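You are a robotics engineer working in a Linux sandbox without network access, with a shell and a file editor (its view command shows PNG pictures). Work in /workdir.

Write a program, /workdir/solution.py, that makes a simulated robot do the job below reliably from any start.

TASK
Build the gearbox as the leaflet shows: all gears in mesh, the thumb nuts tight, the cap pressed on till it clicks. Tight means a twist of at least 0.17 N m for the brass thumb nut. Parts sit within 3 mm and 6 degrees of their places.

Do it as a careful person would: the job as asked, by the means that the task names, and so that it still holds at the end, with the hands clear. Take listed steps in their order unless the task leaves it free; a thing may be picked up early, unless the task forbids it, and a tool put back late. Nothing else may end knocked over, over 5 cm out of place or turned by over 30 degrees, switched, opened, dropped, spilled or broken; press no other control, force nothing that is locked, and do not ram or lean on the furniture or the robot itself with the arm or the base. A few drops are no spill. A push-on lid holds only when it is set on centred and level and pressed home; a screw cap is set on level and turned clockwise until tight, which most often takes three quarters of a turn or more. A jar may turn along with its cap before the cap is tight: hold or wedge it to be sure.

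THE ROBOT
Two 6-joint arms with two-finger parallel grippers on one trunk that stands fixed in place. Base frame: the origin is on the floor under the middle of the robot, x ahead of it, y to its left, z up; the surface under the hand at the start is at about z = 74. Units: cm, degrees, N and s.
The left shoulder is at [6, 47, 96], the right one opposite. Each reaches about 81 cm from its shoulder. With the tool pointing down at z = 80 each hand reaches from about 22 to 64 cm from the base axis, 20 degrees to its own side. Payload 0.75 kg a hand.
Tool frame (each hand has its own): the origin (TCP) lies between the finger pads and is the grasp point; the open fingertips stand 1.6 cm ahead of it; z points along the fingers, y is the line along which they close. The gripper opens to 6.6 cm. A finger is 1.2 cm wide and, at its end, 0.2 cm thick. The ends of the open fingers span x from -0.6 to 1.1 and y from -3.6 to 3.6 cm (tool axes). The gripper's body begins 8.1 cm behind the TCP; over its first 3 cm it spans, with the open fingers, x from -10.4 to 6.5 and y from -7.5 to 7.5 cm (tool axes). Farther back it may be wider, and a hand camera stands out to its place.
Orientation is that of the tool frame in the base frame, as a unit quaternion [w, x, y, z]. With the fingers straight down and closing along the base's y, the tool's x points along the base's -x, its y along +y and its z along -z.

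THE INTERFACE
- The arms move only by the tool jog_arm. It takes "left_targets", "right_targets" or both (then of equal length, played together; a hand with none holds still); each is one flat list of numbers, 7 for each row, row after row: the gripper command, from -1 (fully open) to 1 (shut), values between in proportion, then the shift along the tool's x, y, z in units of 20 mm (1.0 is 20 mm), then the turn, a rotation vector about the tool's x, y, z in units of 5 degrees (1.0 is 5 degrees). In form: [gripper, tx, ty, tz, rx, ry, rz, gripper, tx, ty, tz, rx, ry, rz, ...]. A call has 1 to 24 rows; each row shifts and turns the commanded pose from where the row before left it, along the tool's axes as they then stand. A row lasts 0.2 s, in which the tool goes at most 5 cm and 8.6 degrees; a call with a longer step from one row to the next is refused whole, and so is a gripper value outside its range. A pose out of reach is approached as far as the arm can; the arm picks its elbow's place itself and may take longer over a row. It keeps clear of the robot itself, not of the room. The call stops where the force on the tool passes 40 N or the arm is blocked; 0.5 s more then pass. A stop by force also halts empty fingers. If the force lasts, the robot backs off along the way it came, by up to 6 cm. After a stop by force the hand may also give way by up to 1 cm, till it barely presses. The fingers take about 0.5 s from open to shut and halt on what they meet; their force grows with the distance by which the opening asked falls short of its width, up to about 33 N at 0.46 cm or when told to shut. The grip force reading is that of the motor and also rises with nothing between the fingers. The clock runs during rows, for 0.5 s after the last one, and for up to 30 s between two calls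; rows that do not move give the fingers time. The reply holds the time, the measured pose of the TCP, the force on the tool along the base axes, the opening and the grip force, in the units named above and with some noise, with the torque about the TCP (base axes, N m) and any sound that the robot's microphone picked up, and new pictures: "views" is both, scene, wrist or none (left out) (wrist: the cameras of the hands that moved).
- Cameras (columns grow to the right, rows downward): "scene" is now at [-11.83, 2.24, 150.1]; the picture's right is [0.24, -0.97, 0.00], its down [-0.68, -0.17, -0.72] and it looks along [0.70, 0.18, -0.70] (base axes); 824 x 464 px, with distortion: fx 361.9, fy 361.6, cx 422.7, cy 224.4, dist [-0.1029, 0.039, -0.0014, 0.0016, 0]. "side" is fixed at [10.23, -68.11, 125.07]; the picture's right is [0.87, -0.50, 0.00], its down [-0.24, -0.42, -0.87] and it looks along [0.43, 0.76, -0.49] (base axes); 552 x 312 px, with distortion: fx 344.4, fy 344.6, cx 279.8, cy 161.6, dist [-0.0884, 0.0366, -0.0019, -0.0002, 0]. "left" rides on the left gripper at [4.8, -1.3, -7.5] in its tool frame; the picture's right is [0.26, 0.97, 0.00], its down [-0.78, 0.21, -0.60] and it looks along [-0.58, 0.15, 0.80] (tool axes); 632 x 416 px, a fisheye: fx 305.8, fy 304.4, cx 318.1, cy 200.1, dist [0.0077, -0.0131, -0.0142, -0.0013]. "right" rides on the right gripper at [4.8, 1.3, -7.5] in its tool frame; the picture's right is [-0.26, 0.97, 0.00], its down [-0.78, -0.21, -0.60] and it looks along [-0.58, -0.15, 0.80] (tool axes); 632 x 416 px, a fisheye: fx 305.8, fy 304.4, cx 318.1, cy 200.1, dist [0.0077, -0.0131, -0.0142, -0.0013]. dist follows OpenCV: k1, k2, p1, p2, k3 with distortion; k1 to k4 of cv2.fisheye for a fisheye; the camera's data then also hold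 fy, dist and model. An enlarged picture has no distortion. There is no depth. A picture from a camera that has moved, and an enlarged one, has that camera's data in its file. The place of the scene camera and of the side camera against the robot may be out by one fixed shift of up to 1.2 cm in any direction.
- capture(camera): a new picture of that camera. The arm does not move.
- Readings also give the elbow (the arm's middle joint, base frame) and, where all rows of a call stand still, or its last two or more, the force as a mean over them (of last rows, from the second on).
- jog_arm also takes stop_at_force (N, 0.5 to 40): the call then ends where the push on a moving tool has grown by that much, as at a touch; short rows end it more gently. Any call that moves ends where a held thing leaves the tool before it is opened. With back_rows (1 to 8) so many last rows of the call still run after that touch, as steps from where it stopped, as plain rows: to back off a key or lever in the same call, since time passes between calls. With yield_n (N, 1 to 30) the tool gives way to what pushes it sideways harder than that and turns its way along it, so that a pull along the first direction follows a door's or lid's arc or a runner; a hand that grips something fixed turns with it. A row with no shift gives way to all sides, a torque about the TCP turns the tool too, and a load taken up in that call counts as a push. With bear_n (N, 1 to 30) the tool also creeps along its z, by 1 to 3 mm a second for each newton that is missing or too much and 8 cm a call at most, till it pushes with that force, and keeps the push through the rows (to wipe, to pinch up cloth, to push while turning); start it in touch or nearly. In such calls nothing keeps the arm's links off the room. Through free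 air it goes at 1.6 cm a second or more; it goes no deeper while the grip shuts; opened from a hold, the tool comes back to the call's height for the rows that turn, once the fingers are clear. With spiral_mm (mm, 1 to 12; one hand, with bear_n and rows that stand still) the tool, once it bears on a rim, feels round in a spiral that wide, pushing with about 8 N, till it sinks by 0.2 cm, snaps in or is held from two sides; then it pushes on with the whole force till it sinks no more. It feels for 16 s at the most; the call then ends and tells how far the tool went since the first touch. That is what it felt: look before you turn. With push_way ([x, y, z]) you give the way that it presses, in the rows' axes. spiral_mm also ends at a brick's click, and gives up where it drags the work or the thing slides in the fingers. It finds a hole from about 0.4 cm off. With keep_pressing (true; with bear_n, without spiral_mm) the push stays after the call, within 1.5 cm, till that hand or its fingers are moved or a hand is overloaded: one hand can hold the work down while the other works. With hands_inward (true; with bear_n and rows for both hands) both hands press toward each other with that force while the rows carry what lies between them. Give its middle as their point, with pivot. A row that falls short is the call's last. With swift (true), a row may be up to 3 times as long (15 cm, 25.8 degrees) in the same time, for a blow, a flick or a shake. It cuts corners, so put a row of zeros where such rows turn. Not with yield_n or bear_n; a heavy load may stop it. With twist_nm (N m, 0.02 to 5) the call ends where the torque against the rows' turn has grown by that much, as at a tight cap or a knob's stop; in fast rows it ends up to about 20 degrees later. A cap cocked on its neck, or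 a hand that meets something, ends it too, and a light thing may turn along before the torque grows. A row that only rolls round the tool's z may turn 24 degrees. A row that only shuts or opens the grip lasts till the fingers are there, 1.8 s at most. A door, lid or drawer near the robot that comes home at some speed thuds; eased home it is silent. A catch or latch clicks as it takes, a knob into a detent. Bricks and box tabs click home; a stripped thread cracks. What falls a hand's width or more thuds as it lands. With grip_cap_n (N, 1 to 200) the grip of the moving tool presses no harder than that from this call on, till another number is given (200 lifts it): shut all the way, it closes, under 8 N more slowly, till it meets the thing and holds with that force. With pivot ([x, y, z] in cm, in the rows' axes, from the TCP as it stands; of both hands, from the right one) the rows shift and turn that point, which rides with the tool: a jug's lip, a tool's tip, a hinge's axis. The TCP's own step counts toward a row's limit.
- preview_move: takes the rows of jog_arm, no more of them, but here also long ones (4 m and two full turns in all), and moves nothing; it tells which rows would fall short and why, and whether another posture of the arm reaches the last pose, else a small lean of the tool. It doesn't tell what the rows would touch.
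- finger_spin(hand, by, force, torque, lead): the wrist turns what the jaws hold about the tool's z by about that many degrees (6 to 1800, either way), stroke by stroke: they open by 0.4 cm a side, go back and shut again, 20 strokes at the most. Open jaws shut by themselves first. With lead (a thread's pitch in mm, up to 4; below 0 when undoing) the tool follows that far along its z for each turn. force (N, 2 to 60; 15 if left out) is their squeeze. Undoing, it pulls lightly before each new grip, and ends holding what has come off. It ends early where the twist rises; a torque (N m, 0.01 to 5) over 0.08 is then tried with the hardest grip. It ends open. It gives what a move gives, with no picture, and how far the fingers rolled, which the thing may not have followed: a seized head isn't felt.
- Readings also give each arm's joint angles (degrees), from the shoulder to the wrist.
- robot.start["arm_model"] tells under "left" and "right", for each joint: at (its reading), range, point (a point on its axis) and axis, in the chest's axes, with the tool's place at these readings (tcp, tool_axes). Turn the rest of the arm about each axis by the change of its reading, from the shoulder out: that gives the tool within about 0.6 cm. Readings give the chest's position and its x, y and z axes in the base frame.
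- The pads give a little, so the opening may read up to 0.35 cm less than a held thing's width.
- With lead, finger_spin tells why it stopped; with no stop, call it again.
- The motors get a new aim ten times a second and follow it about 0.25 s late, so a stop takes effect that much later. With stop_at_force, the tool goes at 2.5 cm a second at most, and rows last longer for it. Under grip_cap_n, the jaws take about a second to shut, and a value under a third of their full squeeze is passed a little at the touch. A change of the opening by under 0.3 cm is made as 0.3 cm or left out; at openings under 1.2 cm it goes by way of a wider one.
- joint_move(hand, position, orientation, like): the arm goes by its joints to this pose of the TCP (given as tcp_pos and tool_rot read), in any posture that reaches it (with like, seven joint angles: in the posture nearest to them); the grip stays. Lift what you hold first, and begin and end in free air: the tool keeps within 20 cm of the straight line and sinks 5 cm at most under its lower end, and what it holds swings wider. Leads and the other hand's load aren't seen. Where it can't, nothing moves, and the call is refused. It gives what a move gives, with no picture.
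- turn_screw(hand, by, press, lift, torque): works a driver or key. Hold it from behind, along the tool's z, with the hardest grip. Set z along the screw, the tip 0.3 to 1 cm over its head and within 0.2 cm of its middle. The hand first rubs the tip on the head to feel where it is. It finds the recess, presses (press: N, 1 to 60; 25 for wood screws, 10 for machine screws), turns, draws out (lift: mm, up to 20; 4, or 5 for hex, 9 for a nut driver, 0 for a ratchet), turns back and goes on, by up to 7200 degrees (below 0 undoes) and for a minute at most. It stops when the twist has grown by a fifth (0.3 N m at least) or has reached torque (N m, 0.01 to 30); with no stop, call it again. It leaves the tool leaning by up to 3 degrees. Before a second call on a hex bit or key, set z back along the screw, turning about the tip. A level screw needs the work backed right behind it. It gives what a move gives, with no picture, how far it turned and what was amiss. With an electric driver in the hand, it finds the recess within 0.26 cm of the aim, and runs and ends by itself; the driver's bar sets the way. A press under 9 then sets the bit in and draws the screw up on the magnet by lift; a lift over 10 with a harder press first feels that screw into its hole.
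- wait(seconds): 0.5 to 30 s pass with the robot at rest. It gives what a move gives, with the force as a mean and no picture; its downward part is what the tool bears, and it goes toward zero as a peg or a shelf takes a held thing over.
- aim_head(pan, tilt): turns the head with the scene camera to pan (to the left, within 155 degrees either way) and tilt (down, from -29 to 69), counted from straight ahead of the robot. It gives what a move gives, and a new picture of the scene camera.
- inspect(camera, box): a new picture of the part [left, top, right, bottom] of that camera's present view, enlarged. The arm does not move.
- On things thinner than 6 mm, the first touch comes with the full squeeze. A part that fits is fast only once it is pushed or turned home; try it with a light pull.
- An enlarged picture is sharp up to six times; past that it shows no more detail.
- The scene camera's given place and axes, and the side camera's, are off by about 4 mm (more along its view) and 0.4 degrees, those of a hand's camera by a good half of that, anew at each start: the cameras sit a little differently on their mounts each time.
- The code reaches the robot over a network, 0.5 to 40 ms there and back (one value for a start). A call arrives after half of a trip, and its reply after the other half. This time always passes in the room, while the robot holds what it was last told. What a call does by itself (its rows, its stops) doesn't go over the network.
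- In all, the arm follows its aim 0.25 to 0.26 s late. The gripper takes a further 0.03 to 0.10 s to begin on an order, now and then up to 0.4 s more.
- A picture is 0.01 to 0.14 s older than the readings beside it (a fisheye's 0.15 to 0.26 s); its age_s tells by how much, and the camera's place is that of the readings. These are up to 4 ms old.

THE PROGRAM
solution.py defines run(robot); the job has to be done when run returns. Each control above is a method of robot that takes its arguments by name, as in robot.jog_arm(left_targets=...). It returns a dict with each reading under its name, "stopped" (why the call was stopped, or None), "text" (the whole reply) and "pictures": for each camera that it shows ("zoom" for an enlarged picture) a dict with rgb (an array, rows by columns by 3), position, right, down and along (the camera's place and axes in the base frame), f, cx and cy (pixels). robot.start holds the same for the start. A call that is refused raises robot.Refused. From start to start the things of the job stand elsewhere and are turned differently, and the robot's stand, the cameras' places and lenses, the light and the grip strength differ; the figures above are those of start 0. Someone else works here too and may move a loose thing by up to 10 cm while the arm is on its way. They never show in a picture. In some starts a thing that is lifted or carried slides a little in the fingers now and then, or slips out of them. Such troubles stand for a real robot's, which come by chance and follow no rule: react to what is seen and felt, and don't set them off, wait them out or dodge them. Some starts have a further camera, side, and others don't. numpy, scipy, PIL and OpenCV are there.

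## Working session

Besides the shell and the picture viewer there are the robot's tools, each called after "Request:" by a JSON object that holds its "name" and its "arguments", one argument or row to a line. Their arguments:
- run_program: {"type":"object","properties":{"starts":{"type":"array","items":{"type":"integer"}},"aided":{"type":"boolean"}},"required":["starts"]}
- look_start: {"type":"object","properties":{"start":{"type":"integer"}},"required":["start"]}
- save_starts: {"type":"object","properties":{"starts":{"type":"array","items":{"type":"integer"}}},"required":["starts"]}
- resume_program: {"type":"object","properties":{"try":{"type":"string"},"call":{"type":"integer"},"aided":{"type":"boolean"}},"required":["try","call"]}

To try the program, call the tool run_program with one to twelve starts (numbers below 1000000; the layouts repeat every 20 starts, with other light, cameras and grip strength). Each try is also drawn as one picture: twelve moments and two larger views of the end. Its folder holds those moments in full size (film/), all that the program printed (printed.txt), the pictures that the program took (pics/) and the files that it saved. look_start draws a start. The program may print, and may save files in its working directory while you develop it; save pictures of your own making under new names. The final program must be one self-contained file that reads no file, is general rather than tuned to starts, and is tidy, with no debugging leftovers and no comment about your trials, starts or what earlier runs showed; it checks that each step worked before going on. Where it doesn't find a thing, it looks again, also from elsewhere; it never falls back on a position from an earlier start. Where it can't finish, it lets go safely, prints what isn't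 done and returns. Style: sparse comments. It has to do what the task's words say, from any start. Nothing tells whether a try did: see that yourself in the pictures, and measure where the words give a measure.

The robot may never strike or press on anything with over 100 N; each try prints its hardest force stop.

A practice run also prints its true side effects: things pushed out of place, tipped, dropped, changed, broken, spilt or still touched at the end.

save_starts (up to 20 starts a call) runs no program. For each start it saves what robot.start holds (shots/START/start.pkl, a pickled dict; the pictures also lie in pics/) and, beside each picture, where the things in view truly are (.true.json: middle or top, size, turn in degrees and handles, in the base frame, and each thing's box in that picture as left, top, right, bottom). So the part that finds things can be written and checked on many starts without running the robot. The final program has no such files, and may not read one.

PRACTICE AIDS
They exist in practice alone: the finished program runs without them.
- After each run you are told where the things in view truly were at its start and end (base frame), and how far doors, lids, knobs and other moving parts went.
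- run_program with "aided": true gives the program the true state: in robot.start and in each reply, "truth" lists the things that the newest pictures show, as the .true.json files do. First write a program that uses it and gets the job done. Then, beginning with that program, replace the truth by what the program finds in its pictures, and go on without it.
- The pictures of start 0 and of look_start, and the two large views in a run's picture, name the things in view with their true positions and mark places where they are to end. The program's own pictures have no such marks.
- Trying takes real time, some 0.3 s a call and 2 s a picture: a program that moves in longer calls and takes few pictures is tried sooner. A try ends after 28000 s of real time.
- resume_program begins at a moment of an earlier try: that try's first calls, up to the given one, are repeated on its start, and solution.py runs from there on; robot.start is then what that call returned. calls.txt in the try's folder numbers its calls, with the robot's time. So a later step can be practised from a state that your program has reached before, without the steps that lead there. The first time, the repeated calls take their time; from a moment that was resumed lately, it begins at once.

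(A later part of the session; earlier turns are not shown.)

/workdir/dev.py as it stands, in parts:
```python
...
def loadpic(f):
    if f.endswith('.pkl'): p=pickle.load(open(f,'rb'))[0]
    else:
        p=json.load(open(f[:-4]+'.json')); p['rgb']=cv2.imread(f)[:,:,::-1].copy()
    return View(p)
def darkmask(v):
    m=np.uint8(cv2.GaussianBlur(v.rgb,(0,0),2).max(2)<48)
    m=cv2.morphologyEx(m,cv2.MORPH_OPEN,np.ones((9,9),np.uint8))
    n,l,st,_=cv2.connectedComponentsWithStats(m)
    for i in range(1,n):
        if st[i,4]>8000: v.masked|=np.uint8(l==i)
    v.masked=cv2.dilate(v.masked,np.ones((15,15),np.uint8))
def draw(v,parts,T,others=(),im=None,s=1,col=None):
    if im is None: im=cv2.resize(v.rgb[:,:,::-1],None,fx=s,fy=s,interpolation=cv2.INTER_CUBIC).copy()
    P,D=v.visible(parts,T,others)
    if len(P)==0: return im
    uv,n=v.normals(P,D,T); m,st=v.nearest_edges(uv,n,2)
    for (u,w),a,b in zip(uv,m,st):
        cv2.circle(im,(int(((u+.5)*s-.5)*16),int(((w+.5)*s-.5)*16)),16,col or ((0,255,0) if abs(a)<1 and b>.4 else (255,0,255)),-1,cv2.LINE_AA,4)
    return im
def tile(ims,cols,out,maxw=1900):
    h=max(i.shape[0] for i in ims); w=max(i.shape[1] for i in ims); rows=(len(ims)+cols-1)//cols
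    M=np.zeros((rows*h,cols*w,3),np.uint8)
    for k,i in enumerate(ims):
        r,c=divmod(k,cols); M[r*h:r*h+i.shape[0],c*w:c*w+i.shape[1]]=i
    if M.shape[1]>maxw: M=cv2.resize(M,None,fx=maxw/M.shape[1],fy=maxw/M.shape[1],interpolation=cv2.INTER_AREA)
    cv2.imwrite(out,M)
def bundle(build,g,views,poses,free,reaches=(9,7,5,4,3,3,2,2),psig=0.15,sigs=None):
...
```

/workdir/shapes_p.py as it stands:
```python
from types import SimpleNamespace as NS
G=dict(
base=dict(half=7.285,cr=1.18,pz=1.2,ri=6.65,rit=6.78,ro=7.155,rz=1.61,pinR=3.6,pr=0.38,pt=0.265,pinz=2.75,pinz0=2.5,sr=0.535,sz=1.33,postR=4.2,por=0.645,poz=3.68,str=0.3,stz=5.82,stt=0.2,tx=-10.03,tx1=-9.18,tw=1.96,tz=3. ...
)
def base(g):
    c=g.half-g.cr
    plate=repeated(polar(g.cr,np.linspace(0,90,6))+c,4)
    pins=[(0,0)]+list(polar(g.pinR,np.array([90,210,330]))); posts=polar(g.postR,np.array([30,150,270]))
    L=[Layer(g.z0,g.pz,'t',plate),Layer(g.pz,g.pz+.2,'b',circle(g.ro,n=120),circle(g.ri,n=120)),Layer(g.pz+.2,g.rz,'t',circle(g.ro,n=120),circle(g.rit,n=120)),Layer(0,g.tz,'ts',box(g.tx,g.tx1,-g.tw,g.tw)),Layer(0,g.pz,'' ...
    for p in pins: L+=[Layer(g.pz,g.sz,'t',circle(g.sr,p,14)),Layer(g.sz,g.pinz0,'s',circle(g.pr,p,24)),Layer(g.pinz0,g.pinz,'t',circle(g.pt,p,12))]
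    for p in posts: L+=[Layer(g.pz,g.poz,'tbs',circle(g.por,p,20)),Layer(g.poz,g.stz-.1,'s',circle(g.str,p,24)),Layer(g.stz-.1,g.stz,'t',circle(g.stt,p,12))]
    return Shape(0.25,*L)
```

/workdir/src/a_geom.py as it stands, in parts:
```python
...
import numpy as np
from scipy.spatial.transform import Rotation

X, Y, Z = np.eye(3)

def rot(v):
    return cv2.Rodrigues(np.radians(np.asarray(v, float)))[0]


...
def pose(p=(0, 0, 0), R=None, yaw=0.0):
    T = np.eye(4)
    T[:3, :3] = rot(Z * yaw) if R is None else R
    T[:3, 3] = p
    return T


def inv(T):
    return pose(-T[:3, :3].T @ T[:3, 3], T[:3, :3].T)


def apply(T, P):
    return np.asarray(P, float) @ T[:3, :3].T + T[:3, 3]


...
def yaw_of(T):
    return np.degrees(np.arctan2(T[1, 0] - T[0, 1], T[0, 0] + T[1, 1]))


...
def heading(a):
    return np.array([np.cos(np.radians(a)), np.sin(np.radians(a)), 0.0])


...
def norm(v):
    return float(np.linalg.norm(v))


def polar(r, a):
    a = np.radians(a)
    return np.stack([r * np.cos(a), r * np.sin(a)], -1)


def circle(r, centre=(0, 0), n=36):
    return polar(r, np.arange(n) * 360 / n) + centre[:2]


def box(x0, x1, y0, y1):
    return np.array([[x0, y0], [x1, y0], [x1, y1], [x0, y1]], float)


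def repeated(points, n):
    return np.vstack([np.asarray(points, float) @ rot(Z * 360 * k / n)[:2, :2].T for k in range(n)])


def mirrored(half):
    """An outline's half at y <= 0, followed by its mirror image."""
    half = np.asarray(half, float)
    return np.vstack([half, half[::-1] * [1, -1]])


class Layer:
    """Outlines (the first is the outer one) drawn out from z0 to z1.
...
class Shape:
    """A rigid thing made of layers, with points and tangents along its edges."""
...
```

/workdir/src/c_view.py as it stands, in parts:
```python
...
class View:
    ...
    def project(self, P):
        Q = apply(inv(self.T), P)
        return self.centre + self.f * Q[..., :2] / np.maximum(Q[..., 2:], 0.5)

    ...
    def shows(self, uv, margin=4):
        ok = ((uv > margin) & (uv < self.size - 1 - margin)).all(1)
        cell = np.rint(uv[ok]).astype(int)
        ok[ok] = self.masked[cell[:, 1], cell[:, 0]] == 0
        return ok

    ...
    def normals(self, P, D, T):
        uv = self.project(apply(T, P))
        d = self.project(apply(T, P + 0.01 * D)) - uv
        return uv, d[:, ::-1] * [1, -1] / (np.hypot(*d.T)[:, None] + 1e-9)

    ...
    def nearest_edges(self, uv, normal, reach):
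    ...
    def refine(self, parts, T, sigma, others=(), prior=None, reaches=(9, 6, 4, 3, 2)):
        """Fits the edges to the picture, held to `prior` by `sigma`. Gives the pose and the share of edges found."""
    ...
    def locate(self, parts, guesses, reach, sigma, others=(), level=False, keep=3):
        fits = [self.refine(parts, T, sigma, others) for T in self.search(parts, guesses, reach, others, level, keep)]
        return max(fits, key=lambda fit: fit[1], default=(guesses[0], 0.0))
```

View /workdir/v/m2.png

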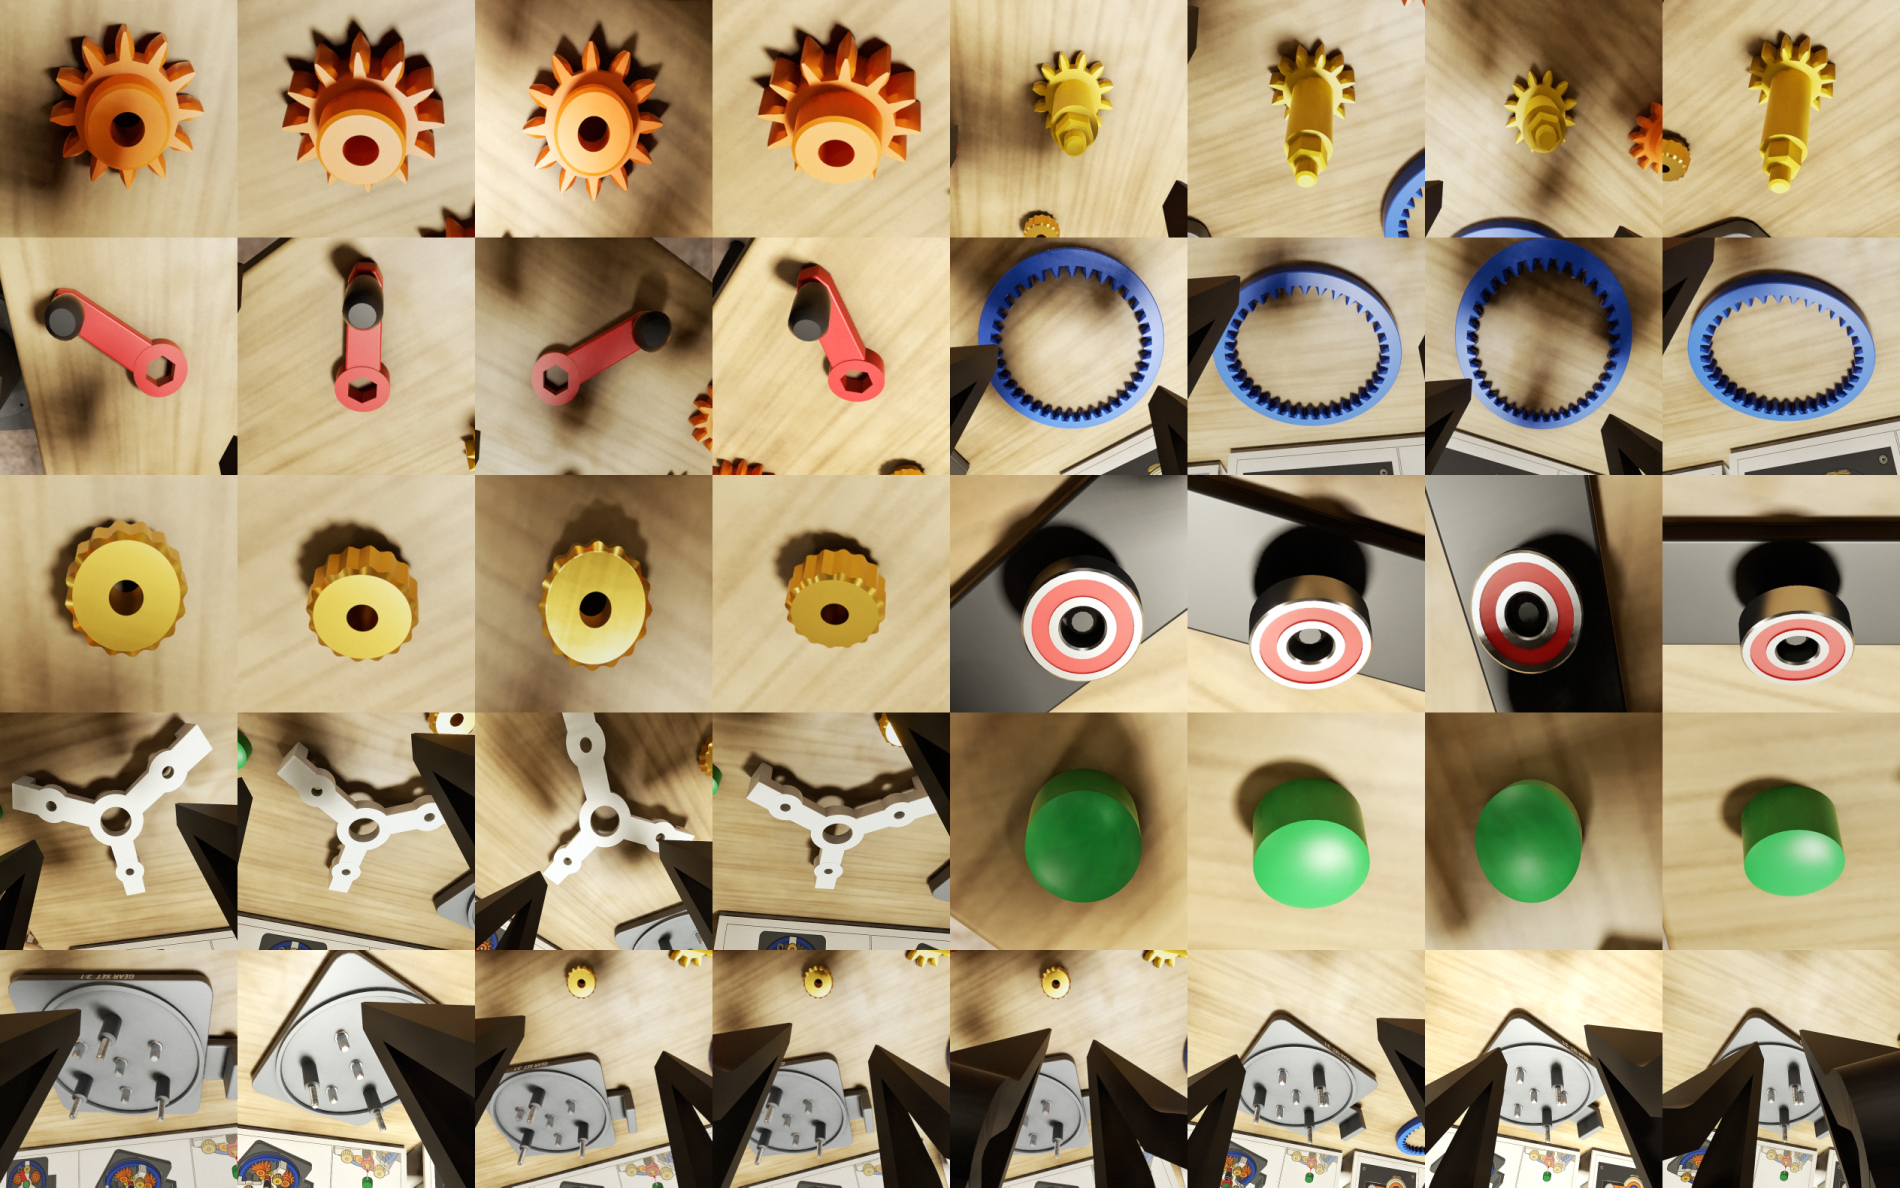

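```bash
cd /workdir; cat >> shapes_p.py <<'E'
def toothed(n,*flank):
    return repeated(mirrored([(r,-w) for r,w in flank]),n)
TEETH=dict(r0=1.39,w0=.24,w1=.2,r2=2.05,w2=.07,u0=.12,u1=.09,u2=.02,zg=1.2,zc=.9,zb=.3)
G.update(
planet=dict(TEETH,hr=1.1,ht=1.0,hz=2.2,top=2.3,bore=.43),
sun=dict(TEETH,sr=.9,sz=5.4,hx=.78,hxt=.65,hz=6.3,hzt=6.5,tr=.4,tt=.3,tz=7.1,top=7.2),
ring=dict(ro=6.6,rt=6.54,r0=5.8,r2=5.13,u0=.2,u2=.04,w0=.36,w2=.1,zc=.9,zo=1.13,top=1.2),
bearing=dict(ro=1.1,s1=.93,s0=.6,bore=.43,top=.7,zs=.68),
nut=dict(r1=1.2,r0=1.1,rt=1.0,bore=.31,z0=.4,z1=1.45,top=1.6),
cap=dict(r=1.0,z=1.2,top=1.4),
cover=dict(hub=1.55,bore=.93,w=.7,boss=1.0,hole=.35,R=4.2,end=6.6,leg=5.8,z0=1.3,top=2.2),
crank=dict(hub=1.3,hx=.8,top=1.0,w=.8,az=.7,end=5.8,ew=.5,ec=5.4,kx=5.0,kr=.8,kt=.55,kz=2.6,kz0=1.3,ktop=3.3),
)
def gear(g):
    full=toothed(12,(g.r0,g.w0),(1.8,g.w1),(g.r2,g.w2)); thin=toothed(12,(g.r0,g.u0),(1.8,g.u1),(g.r2,g.u2))
    return [Layer(g.zb,g.zc,'t',full),Layer(g.zc,g.zg,'t',thin)]
def planet(g): return Shape(.16,*gear(g),Layer(g.zg,g.hz,'tbs',circle(g.hr)),Layer(g.hz,g.top,'t',circle(g.ht),circle(g.bore,n=18)))
def sun(g): return Shape(.16,*gear(g),Layer(g.zg,g.sz,'tbs',circle(g.sr)),Layer(g.sz,g.hz,'tbs',circle(g.hx,n=6)),Layer(g.hz,g.hzt,'t',circle(g.hxt,n=6)),Layer(g.hzt,g.tz,'ts',circle(g.tr,n=16)),Layer(g.tz,g.top,'t',circle(g.tt,n=16)))
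def ring(g):
    t=lambda a,b: repeated([(g.r0,-a),(g.r2,-b),(g.r2,b),(g.r0,a)],36)
    return Shape(.3,Layer(0,g.zc,'',circle(g.ro,n=120),t(g.w0,g.w2)),Layer(g.zc,g.zo,'t',circle(g.ro,n=120)) if 0 else Layer(g.zc,g.top,'t',circle(g.rt,n=120),t(g.u0,g.u2)))
def bearing(g): return Shape(.15,Layer(0,g.top,'ts',circle(g.ro),circle(g.bore,n=18)),Layer(g.top-.01,g.top,'t',circle(g.s1),circle(g.s0,n=24)))
def nut(g): return Shape(.15,Layer(g.z0,g.z1,'t',repeated(polar(np.array([g.r1,g.r0]),np.array([0,10])),18)),Layer(g.z1,g.top,'t',circle(g.rt),circle(g.bore,n=14)))
def cap(g): return Shape(.15,Layer(0,g.z,'tbs',circle(g.r)))
def cover(g):
    a=np.degrees(np.arcsin(g.w/g.boss)); b=np.degrees(np.arcsin(g.w/g.hub))
    half=np.vstack([polar(g.hub,np.linspace(-55,-b,4)),polar(g.boss,np.linspace(-180+a,-a,7))+(g.R,0),[(g.end,-g.w)]])
    holes=[circle(g.hole,p,12) for p in polar(g.R,np.array([0,120,240]))]
    legs=[Layer(0,g.z0,'bs',box(g.leg,g.end,-g.w,g.w)@rot(Z*k)[:2,:2].T) for k in (0,120,240)]
    return Shape(.25,Layer(g.z0,g.top,'tb',repeated(mirrored(half),3),circle(g.bore,n=24),*holes),*legs)
def crank(g):
    arm=mirrored([(np.sqrt(g.hub**2-g.w**2),-g.w),(g.ec,-g.w),(g.end,-g.ew)])
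    return Shape(.2,Layer(0,g.top,'tbs',circle(g.hub),circle(g.hx,n=6)),Layer(0,g.az,'t',arm),Layer(g.kz0,g.kz,'s',circle(g.kr,(g.kx,0),24)),Layer(g.kz,g.ktop,'t',circle(g.kt,(g.kx,0),18)))
E
cat > t8.py <<'E'
from dev import *
I=np.eye(4); d='runs/015_start0/'
P0=dict(planet=((30.5,26.7,74),-82,30),sun=((40.6,20.7,74),-95,60),crank=((31.3,18.1,74),144,0),ring=((53.2,27.1,74),171,10),nut=((39.9,11.8,74),-129,20),bearing=((31.7,-11.9,75.2),0,0),cover=((50.9,-17.4,74),94,120),cap=((47.5,-26.7,74),0,0))
ims=[]
for name in sys.argv[1:]:
    p,yaw,per=P0[name]; B=globals()[name]; g=G[name]; S=B(NS(**g))
    if name=='crank': p=np.array(p)-2.25*heading(yaw)
    V=[loadpic(f'{d}{name}{k}.pkl') for k in range(4)]
    for v in V:
        if name in('ring','cover'): darkmask(v)
    gs=[pose(p,yaw=yaw+a) for a in (np.arange(0,per,per/12 if per<100 else 5) if per else [0])]
    T,s=V[0].locate([(S,I)],gs,2.5 if name=='cover' else .6,[.3,.3,.03,.15,.15,3],level=True); print(name,T[:3,3],yaw_of(T)-yaw,s)
    Ts=[v.refine([(S,I)],T,[.3,.3,.03,.15,.15,3],reaches=(12,9,6))[0] for v in V]
    free=[k for k in g if not(k=='top' and name in('cap',))]
    for it in range(2):
        g,Ts=bundle(B,g,V,[pose(T[:3,3]*[1,1,0]+Z*p[2],yaw=yaw_of(T)) for T in Ts],free,reaches=(12,9,7,5,4) if it==0 else (5,4,3,3,2),psig=.1,sigs=[[.1,.1,.03,.15,.15,2]]*4) if it else bundle(B,g,V,Ts,free,reaches=(14,12,9,7,5,4),psig=.1,sigs=[[.1,.1,.03,.15,.15,2]]*4)
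    print(np.array([np.r_[T[:3,3],yaw_of(T)-yaw] for T in Ts]).ravel())
    S=B(NS(**g)); ims+=[draw(V[k],[(S,I)],Ts[k]) for k in (0,1,3)]
    pickle.dump(g,open(f'v/g_{name}.pkl','wb'))
tile(ims,3,'v/m2.png')
E
python3 t8.py planet sun | awk 'NR%6!=2 && NR%6!=3'
```

```text
planet [30.67 26.83 74.01] 0.06136175647196751 0.35230139750360173
r0=1.411(0.005), w0=0.236(0.004), w1=0.235(0.005), r2=2.075(0.007), w2=0.064(0.008), u0=0.150(0.005), u1=0.100(0.003), u2=0.038(0.004), zg=1.178(0.044), zc=0.980(0.044), zb=0.300(0.100), hr=1.106(0.003), ht=1.007(0.003), hz=2.178(0.041), top=2.282(0.041), bore=0.449(0.003)
support [0.69 0.68 0.79 0.67]
[30.67 26.81 73.99 -0.42 30.7  26.77 74.01 -0.43 30.75 26.78 74.   -0.49 30.7  26.78 74.01 -0.43]
sun [40.79 20.83 74.  ] 29.98522257303439 0.3209001927753537
r0=1.411(0.006), w0=0.241(0.008), w1=0.232(0.008), r2=2.066(0.008), w2=0.072(0.014), u0=0.143(0.008), u1=0.103(0.006), u2=0.039(0.007), zg=1.205(0.042), zc=1.009(0.043), zb=0.300(0.100), sr=0.949(0.003), sz=5.401(0.033), hx=0.750(0.004), hxt=0.618(0.005), hz=6.252(0.031), hzt=6.404(0.032), tr=0.404(0.004), tt=0.303(0.005), tz=7.101(0.030), top=7.205(0.030)
support [0.72 0.72 0.75 0.71]
[40.78 20.84 74.   29.37 40.81 20.78 74.   29.49 40.87 20.79 74.   29.43 40.8  20.8  74.   29.46]
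```

View /workdir/v/m2.png

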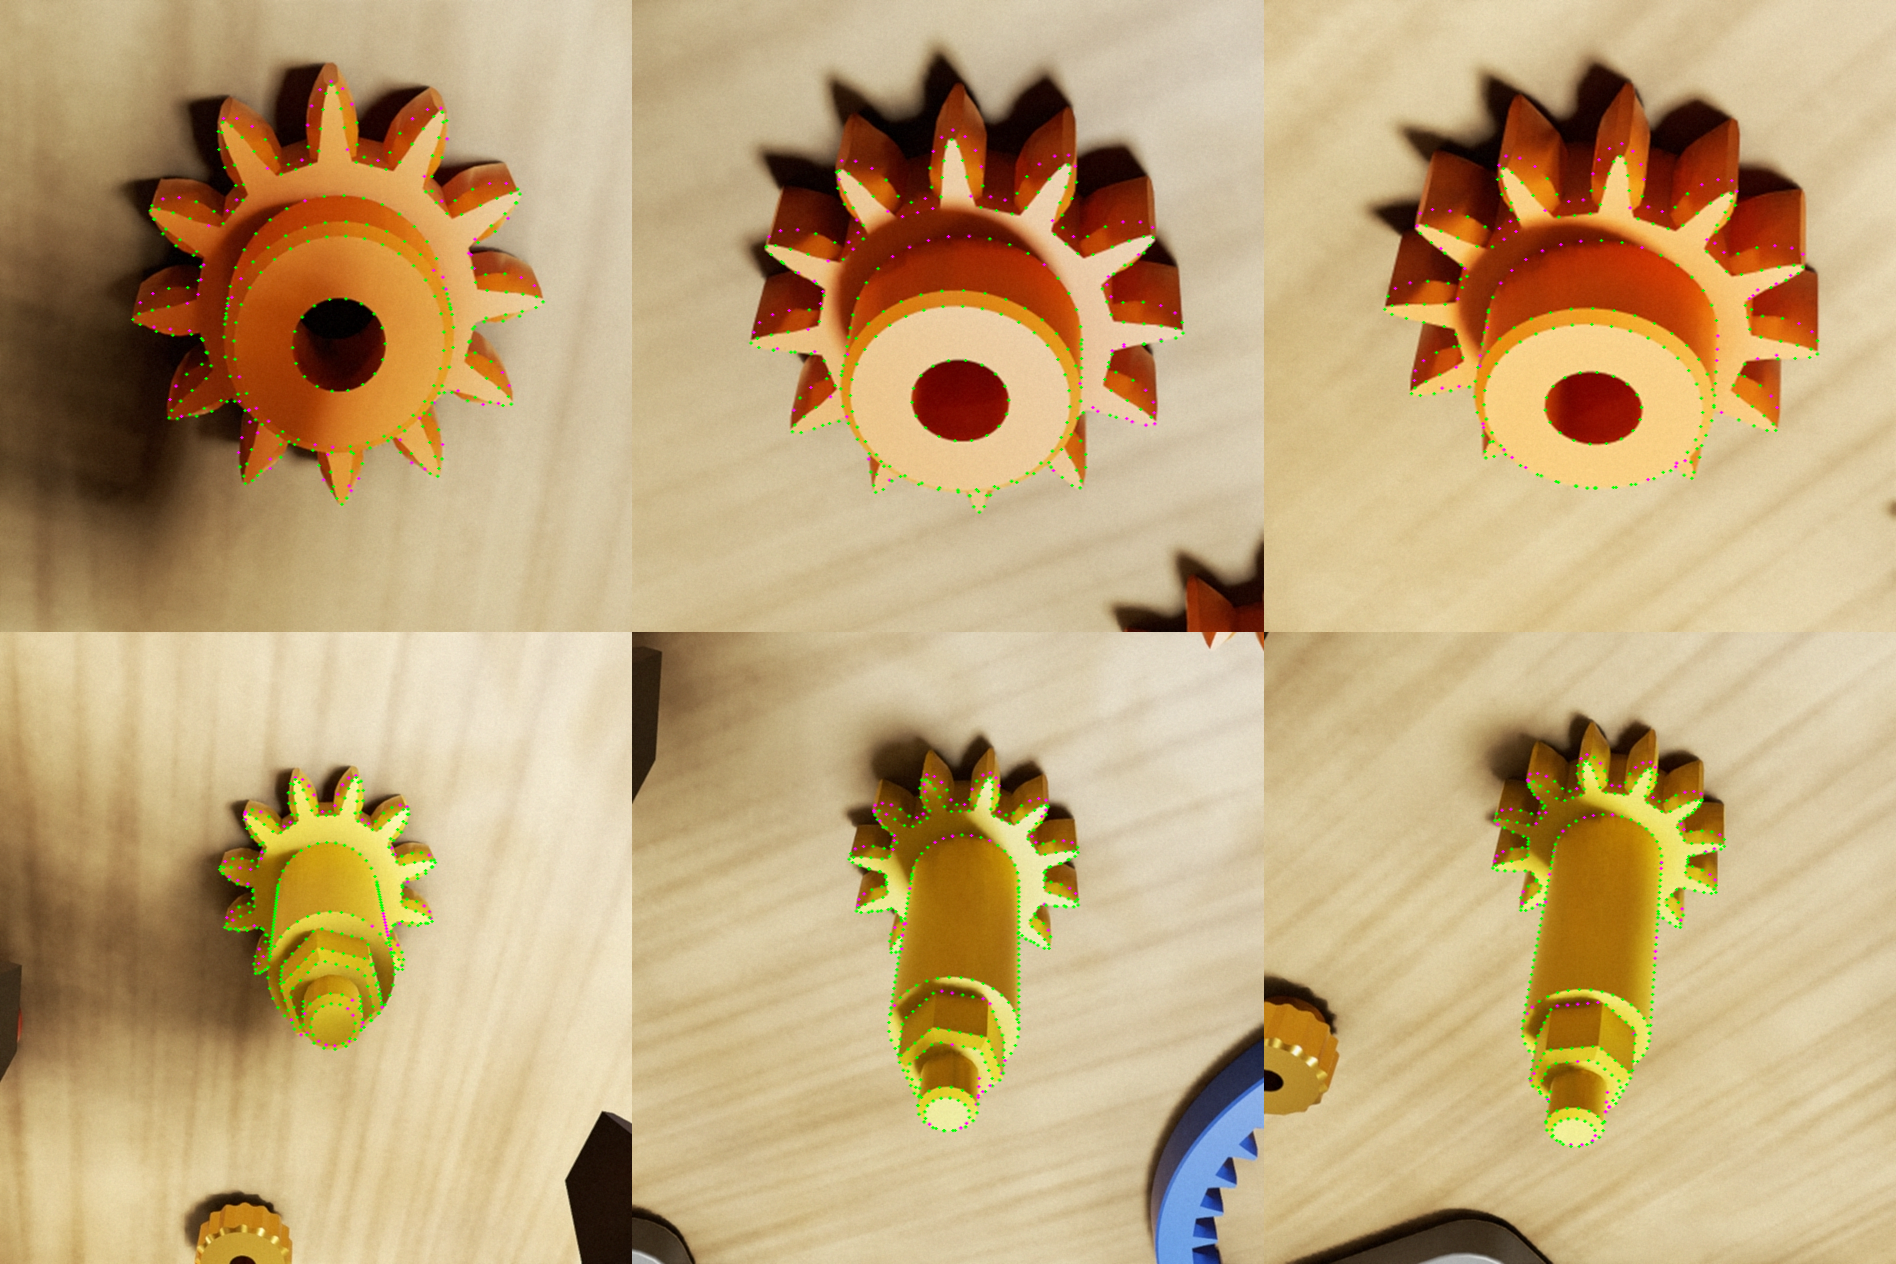

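```bash
cd /workdir; sed -i 's/for k in (0,1,3)\]/for k in (0,3)]/; s/tile(ims,3/tile(ims,4/' t8.py; python3 t8.py crank ring nut bearing cover cap | awk 'NR%6!=2 && NR%6!=3' | sed 's/([0-9.]*)//g'
```

```text
crank [33.23 16.98 74.  ] 0.6235705654612218 0.5197928242393007
hub=1.304, hx=0.768, top=0.948, w=0.740, az=0.888, end=5.801, ew=0.364, ec=5.451, kx=4.992, kr=0.738, kt=0.507, kz=2.600, kz0=1.300, ktop=3.288
support [0.72 0.72 0.64 0.74]
[33.23 16.96 74.   -0.71 33.27 16.92 74.   -0.8  33.31 16.9  74.   -0.82 33.25 16.92 74.   -0.74]
ring [53.34 27.14 73.99] -0.008653814676335969 0.5013241380984415
ro=6.600, rt=6.528, r0=5.745, r2=5.167, u0=0.196, u2=0.063, w0=0.360, w2=0.100, zc=0.900, zo=1.130, top=1.172
support [0.8  0.88 0.73 0.87]
[53.35 27.15 74.    0.07 53.38 27.16 73.99  0.09 53.39 27.11 74.    0.01 53.39 27.14 74.01  0.07]
nut [40.06 11.97 74.  ] 7.211085644485962 0.2042898984292253
r1=1.174, r0=1.071, rt=1.045, bore=0.341, z0=0.400, z1=1.471, top=1.586
support [0.61 0.68 0.65 0.52]
[40.02 11.95 74.    6.76 40.04 11.89 74.    6.82 40.05 11.89 74.   10.73 39.99 11.89 74.    9.72]
bearing [ 32.01 -11.79  75.2 ] 0.07049334317353242 0.3950691072347331
ro=1.087, s1=0.937, s0=0.621, bore=0.452, top=0.713, zs=0.680
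support [0.91 0.16 0.14 0.17]
[ 32.03 -11.77  75.2   -0.26  32.02 -11.81  75.2    0.08  32.01 -11.81  75.2   -0.01  32.01 -11.72  75.2    0.08]
cover [ 49.78 -17.32  74.  ] 29.78347996609321 0.284481240261224
hub=1.816, bore=1.031, w=0.792, boss=1.117, hole=0.341, R=4.214, end=6.611, leg=5.833, z0=1.323, top=2.212
support [0.84 0.78 0.81 0.77]
[ 49.79 -17.46  74.    30.13  49.83 -17.41  74.    30.07  49.79 -17.45  74.    30.06  49.83 -17.33  74.    30.08]
cap [ 47.77 -26.63  74.02] 0.04717925739171518 0.6277308698611137
r=1.005, z=1.208
support [0.81 0.88 0.86 0.84]
[ 47.77 -26.64  74.    -0.56  47.82 -26.58  73.99  -1.26  47.83 -26.62  74.01  -0.68  47.85 -26.53  74.01  -0.24]
```

View /workdir/v/m2.png

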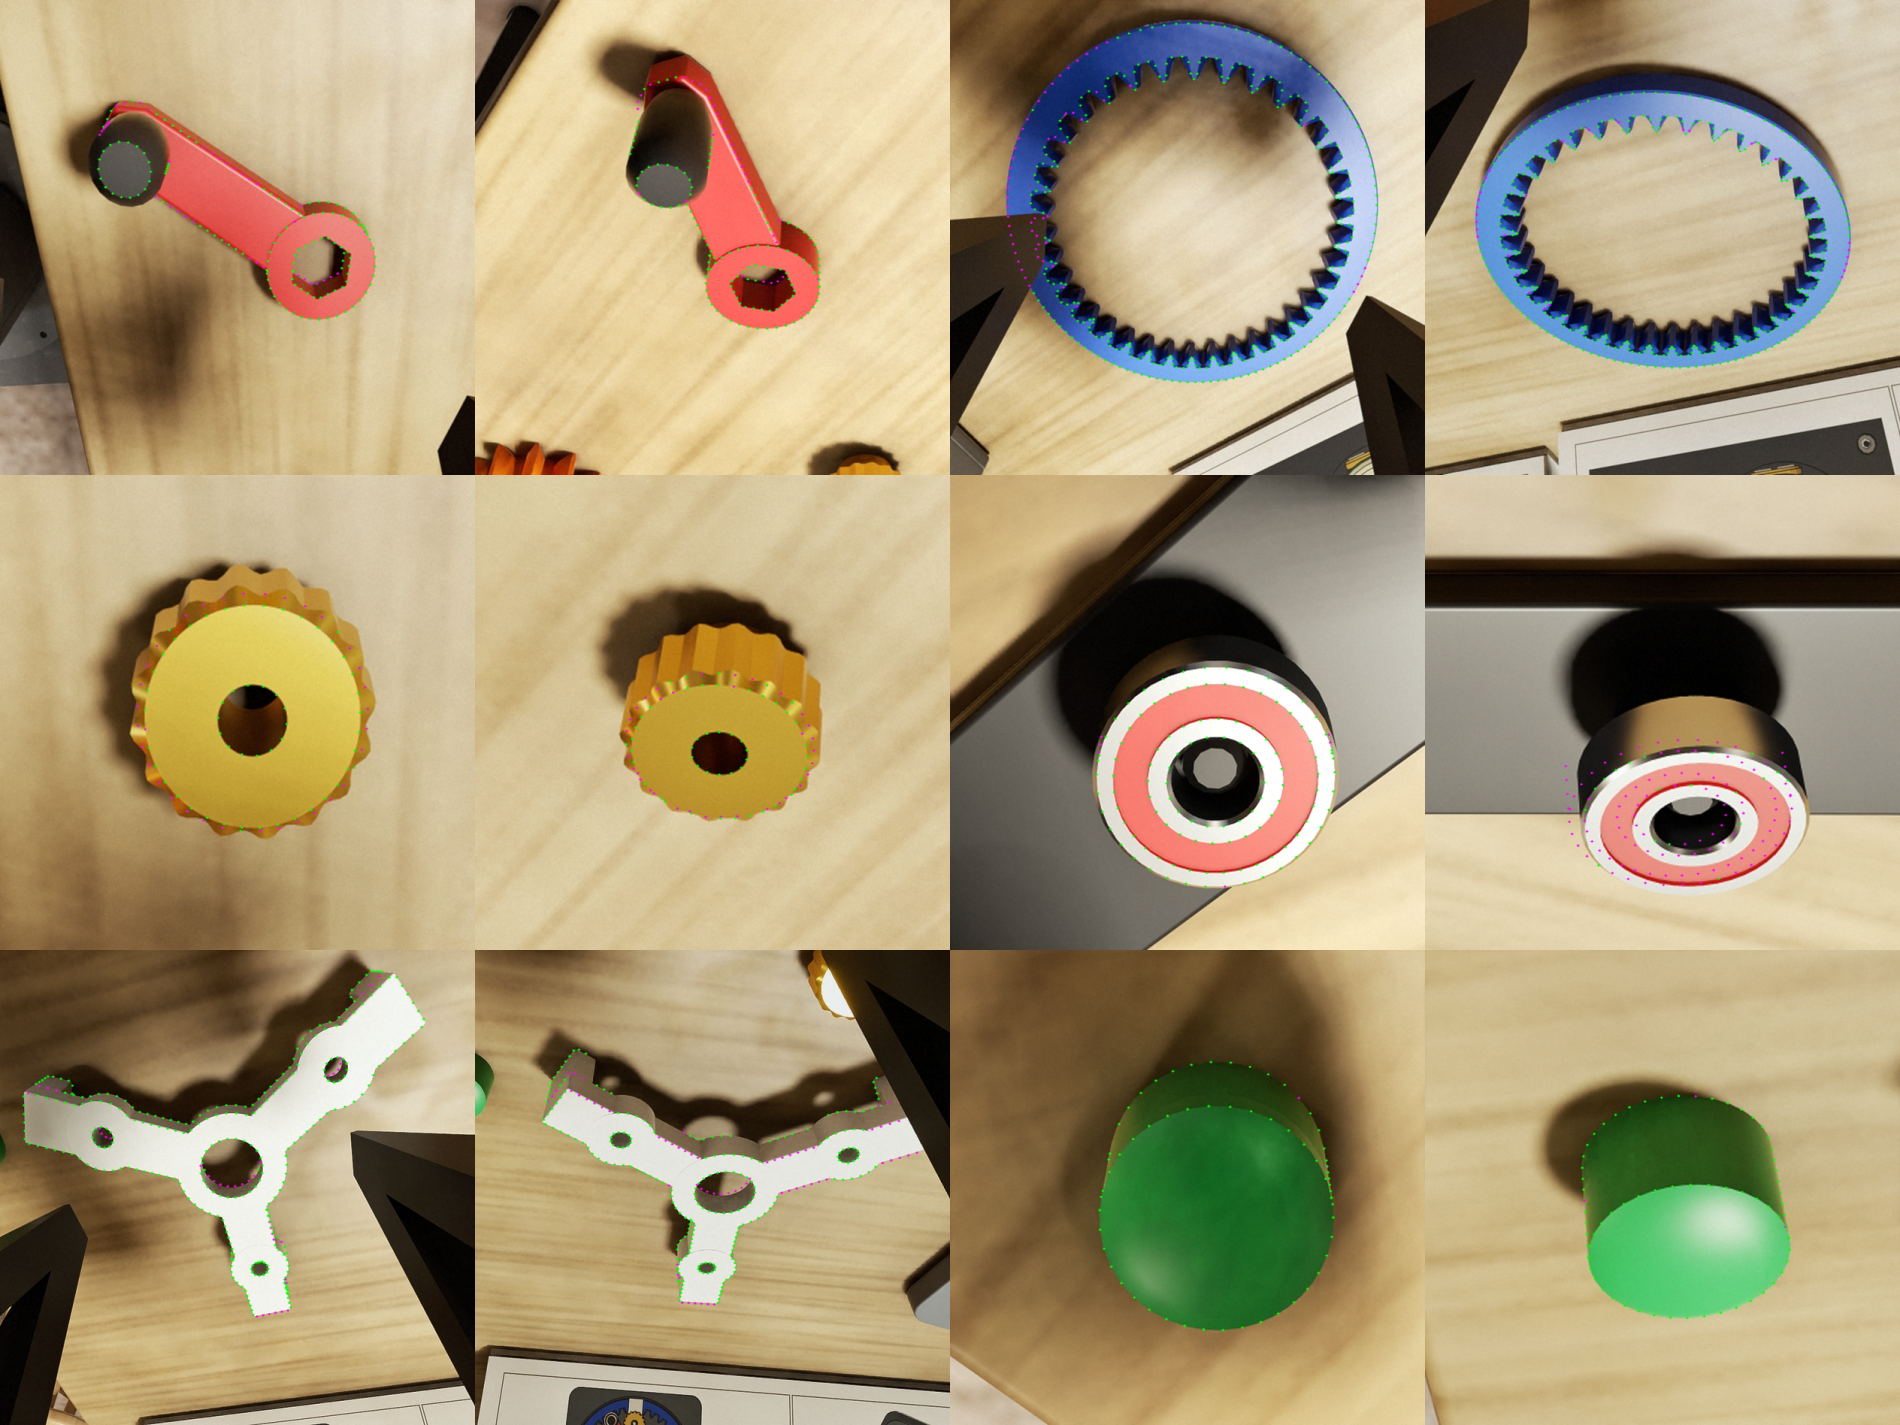

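```bash
cd /workdir; cat >> src/a_geom.py <<'E'


class Solid:
    """The convex hull of some corners."""

    def __init__(self, corners):
        self.corners, self.hull = np.asarray(corners, float), ConvexHull(corners)
        self.planes = self.hull.equations

    def distance(self, P):
        return (P @ self.planes[:, :3].T + self.planes[:, 3]).max(1)

    def edges(self, eye):
        facing = self.planes[:, :3] @ eye + self.planes[:, 3] > 0
        ends = np.array([self.corners[np.delete(self.hull.simplices[i], k)] for i in np.nonzero(facing)[0]
                         for k in range(3) if not facing[self.hull.neighbors[i, k]]])
        d = ends[:, 1] - ends[:, 0]
        share = np.linspace(0.04, 0.96, 24)[:, None, None]
        return (ends[:, 0] + share * d).reshape(-1, 3), np.tile(d / np.linalg.norm(d, axis=1)[:, None], (24, 1))

    def hides(self, P, eye):
        return P[:, 2] < TIP - 3.5
E
sed -i 's/^from scipy.spatial.transform import Rotation/from scipy.spatial import ConvexHull\nfrom scipy.spatial.transform import Rotation/' src/a_geom.py
cat > t9.py <<'E'
from dev import *
from scipy.optimize import least_squares
TIP=1.55; d='runs/015_start0/'; I=np.eye(4)
names='tip xa xb sa sb yi si yo so'.split(); x0=np.array([1.55,-.2,.8,-.38,.224,0,.105,.1,.42])
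def finger(x,gap,s):
    tip,xa,xb,sa,sb,yi,si,yo,so=x
    return Solid([(u,s*(gap/2+w),tip-h) for h in (0,4.5) for u in (xa+sa*h,xb+sb*h) for w in (yi+si*h,yo+so*h)])
D=[(loadpic(f),pickle.load(open(f,'rb'))[1]) for f in [f'{d}finger{s}{k}.pkl' for s in('left','right') for k in range(3)]]
x=np.r_[x0,np.zeros(6)]
def tool(x,i): return D[i][1]['tool']@pose(x[9+3*(i//3):12+3*(i//3)])
for reach in (20,14,10,6,4,3,2,2):
    A=[];b=[];W=[]
    for i,(v,m) in enumerate(D):
        for s in (1,-1):
            F=finger(x[:9],m['gap'],s); T=tool(x,i); eye=apply(inv(T),v.T[:3,3]); P,Dr=F.edges(eye)
            ok=v.shows(v.project(apply(T,P)))&~F.hides(P,eye)
            # barycentric transport of the points
            C=F.corners; facing=F.planes[:,:3]@eye+F.planes[:,3]>0
            idx=np.array([np.delete(F.hull.simplices[a],k) for a in np.nonzero(facing)[0] for k in range(3) if not facing[F.hull.neighbors[a,k]]])
            sh=np.linspace(.04,.96,24)[:,None,None]
            def pts(y):
                C=finger(y[:9],m['gap'],s).corners; return apply(tool(y,i),(C[idx[:,0]]*(1-sh)+sh*C[idx[:,1]]).reshape(-1,3))[ok]
            uv,n=v.normals(P[ok],Dr[ok],T); mm,st=v.nearest_edges(uv,n,reach)
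            A.append(np.column_stack([((v.project(pts(x+e))-uv)*n).sum(1)*1e4 for e in np.eye(15)*1e-4])); b.append(mm); W.append(st)
    sup=[np.mean(w*np.exp(-m**2/1.5)) for w,m in zip(W,b)]
    A=np.vstack(A);b=np.concatenate(b);W=np.concatenate(W); K=np.diag(1/np.r_[[.1]*9,[.02]*6]**2); dx=np.zeros(15)
    for _ in range(5):
        w=W/(1+((b-A@dx)/(.25*reach))**2)**2*.3; dx=np.linalg.solve(A.T@(A*w[:,None])+K,A.T@(w*b)-K@(x-np.r_[x0,np.zeros(6)]))
    x=x+dx
print(dict(zip(names,x.round(3).tolist())),x[9:].round(3),np.array(sup),[m['gap'] for v,m in D])
tile([draw(v,[(finger(x[:9],m['gap'],s),I) for s in (1,-1)],tool(x,i))[150:520] for i,(v,m) in enumerate(D)],3,'v/m2.png')
E
python3 t9.py
```

```text
Traceback (most recent call last):
  File "/workdir/t9.py", line 16, in <module>
    ok=v.shows(v.project(apply(T,P)))&~F.hides(P,eye)
                                       ~~~~~~~^^^^^^^
  File "<string>", line 186, in hides
NameError: name 'TIP' is not defined
```

View /workdir/v/m2.png

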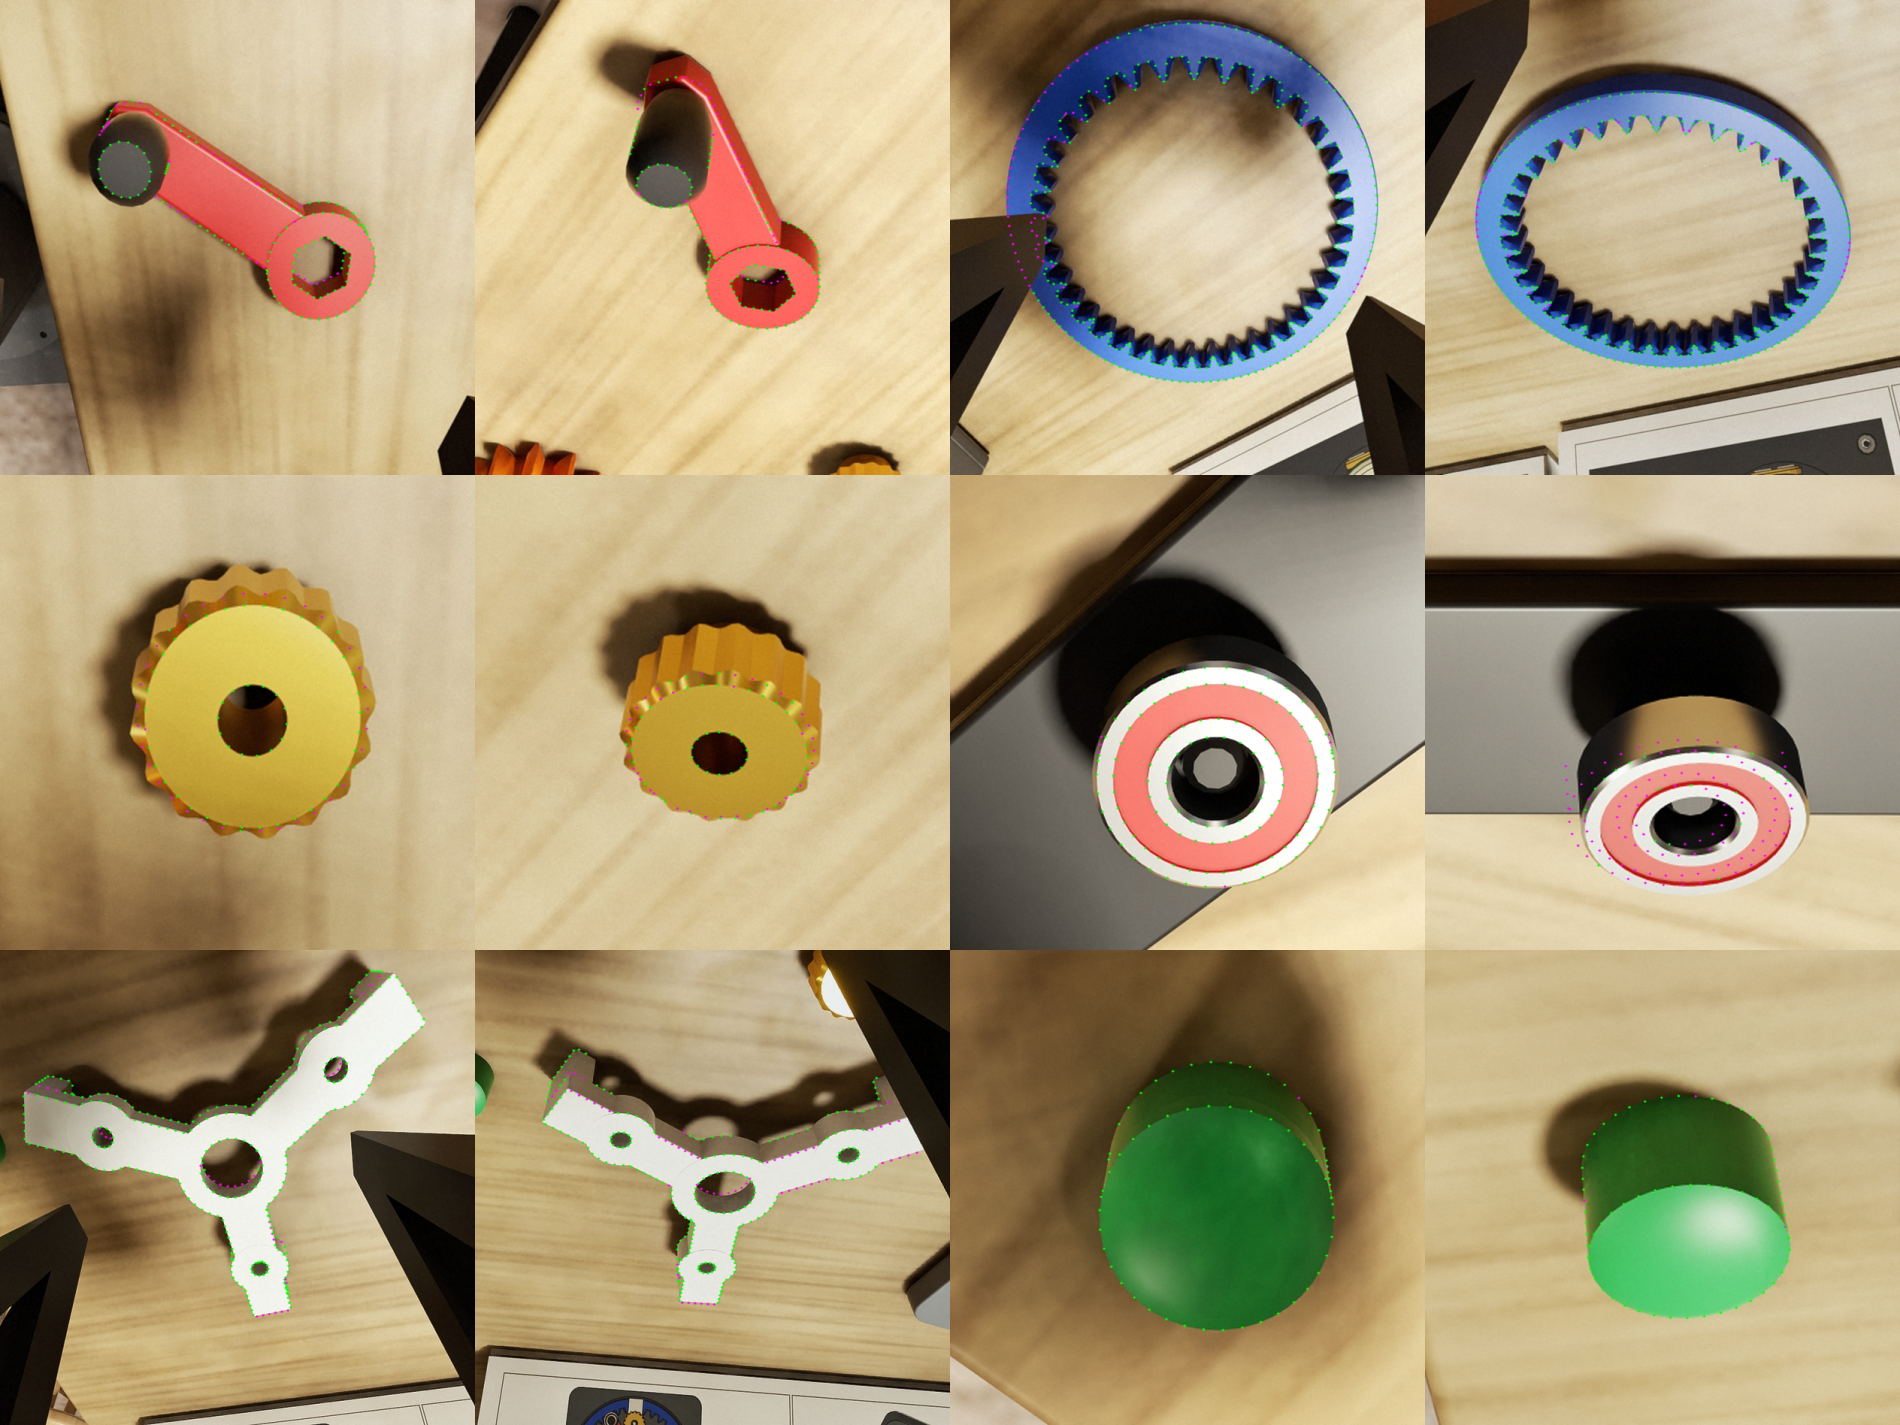

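```bash
cd /workdir; sed -i 's/^X, Y, Z = np.eye(3)/X, Y, Z = np.eye(3)\nTIP = 1.55/' src/a_geom.py; python3 t9.py
```

```text
{'tip': 1.642, 'xa': -0.184, 'xb': 0.808, 'sa': -0.36, 'sb': 0.192, 'yi': -0.008, 'si': 0.1, 'yo': 0.144, 'so': 0.466} [ 0.02 -0.06  0.01 -0.01 -0.01 -0.01] [0.99 0.72 0.99 0.79 0.98 0.84 0.29 0.25 0.62 0.27 0.85 0.31] [6.59, 4.0, 2.0, 6.59, 4.0, 2.0]
```

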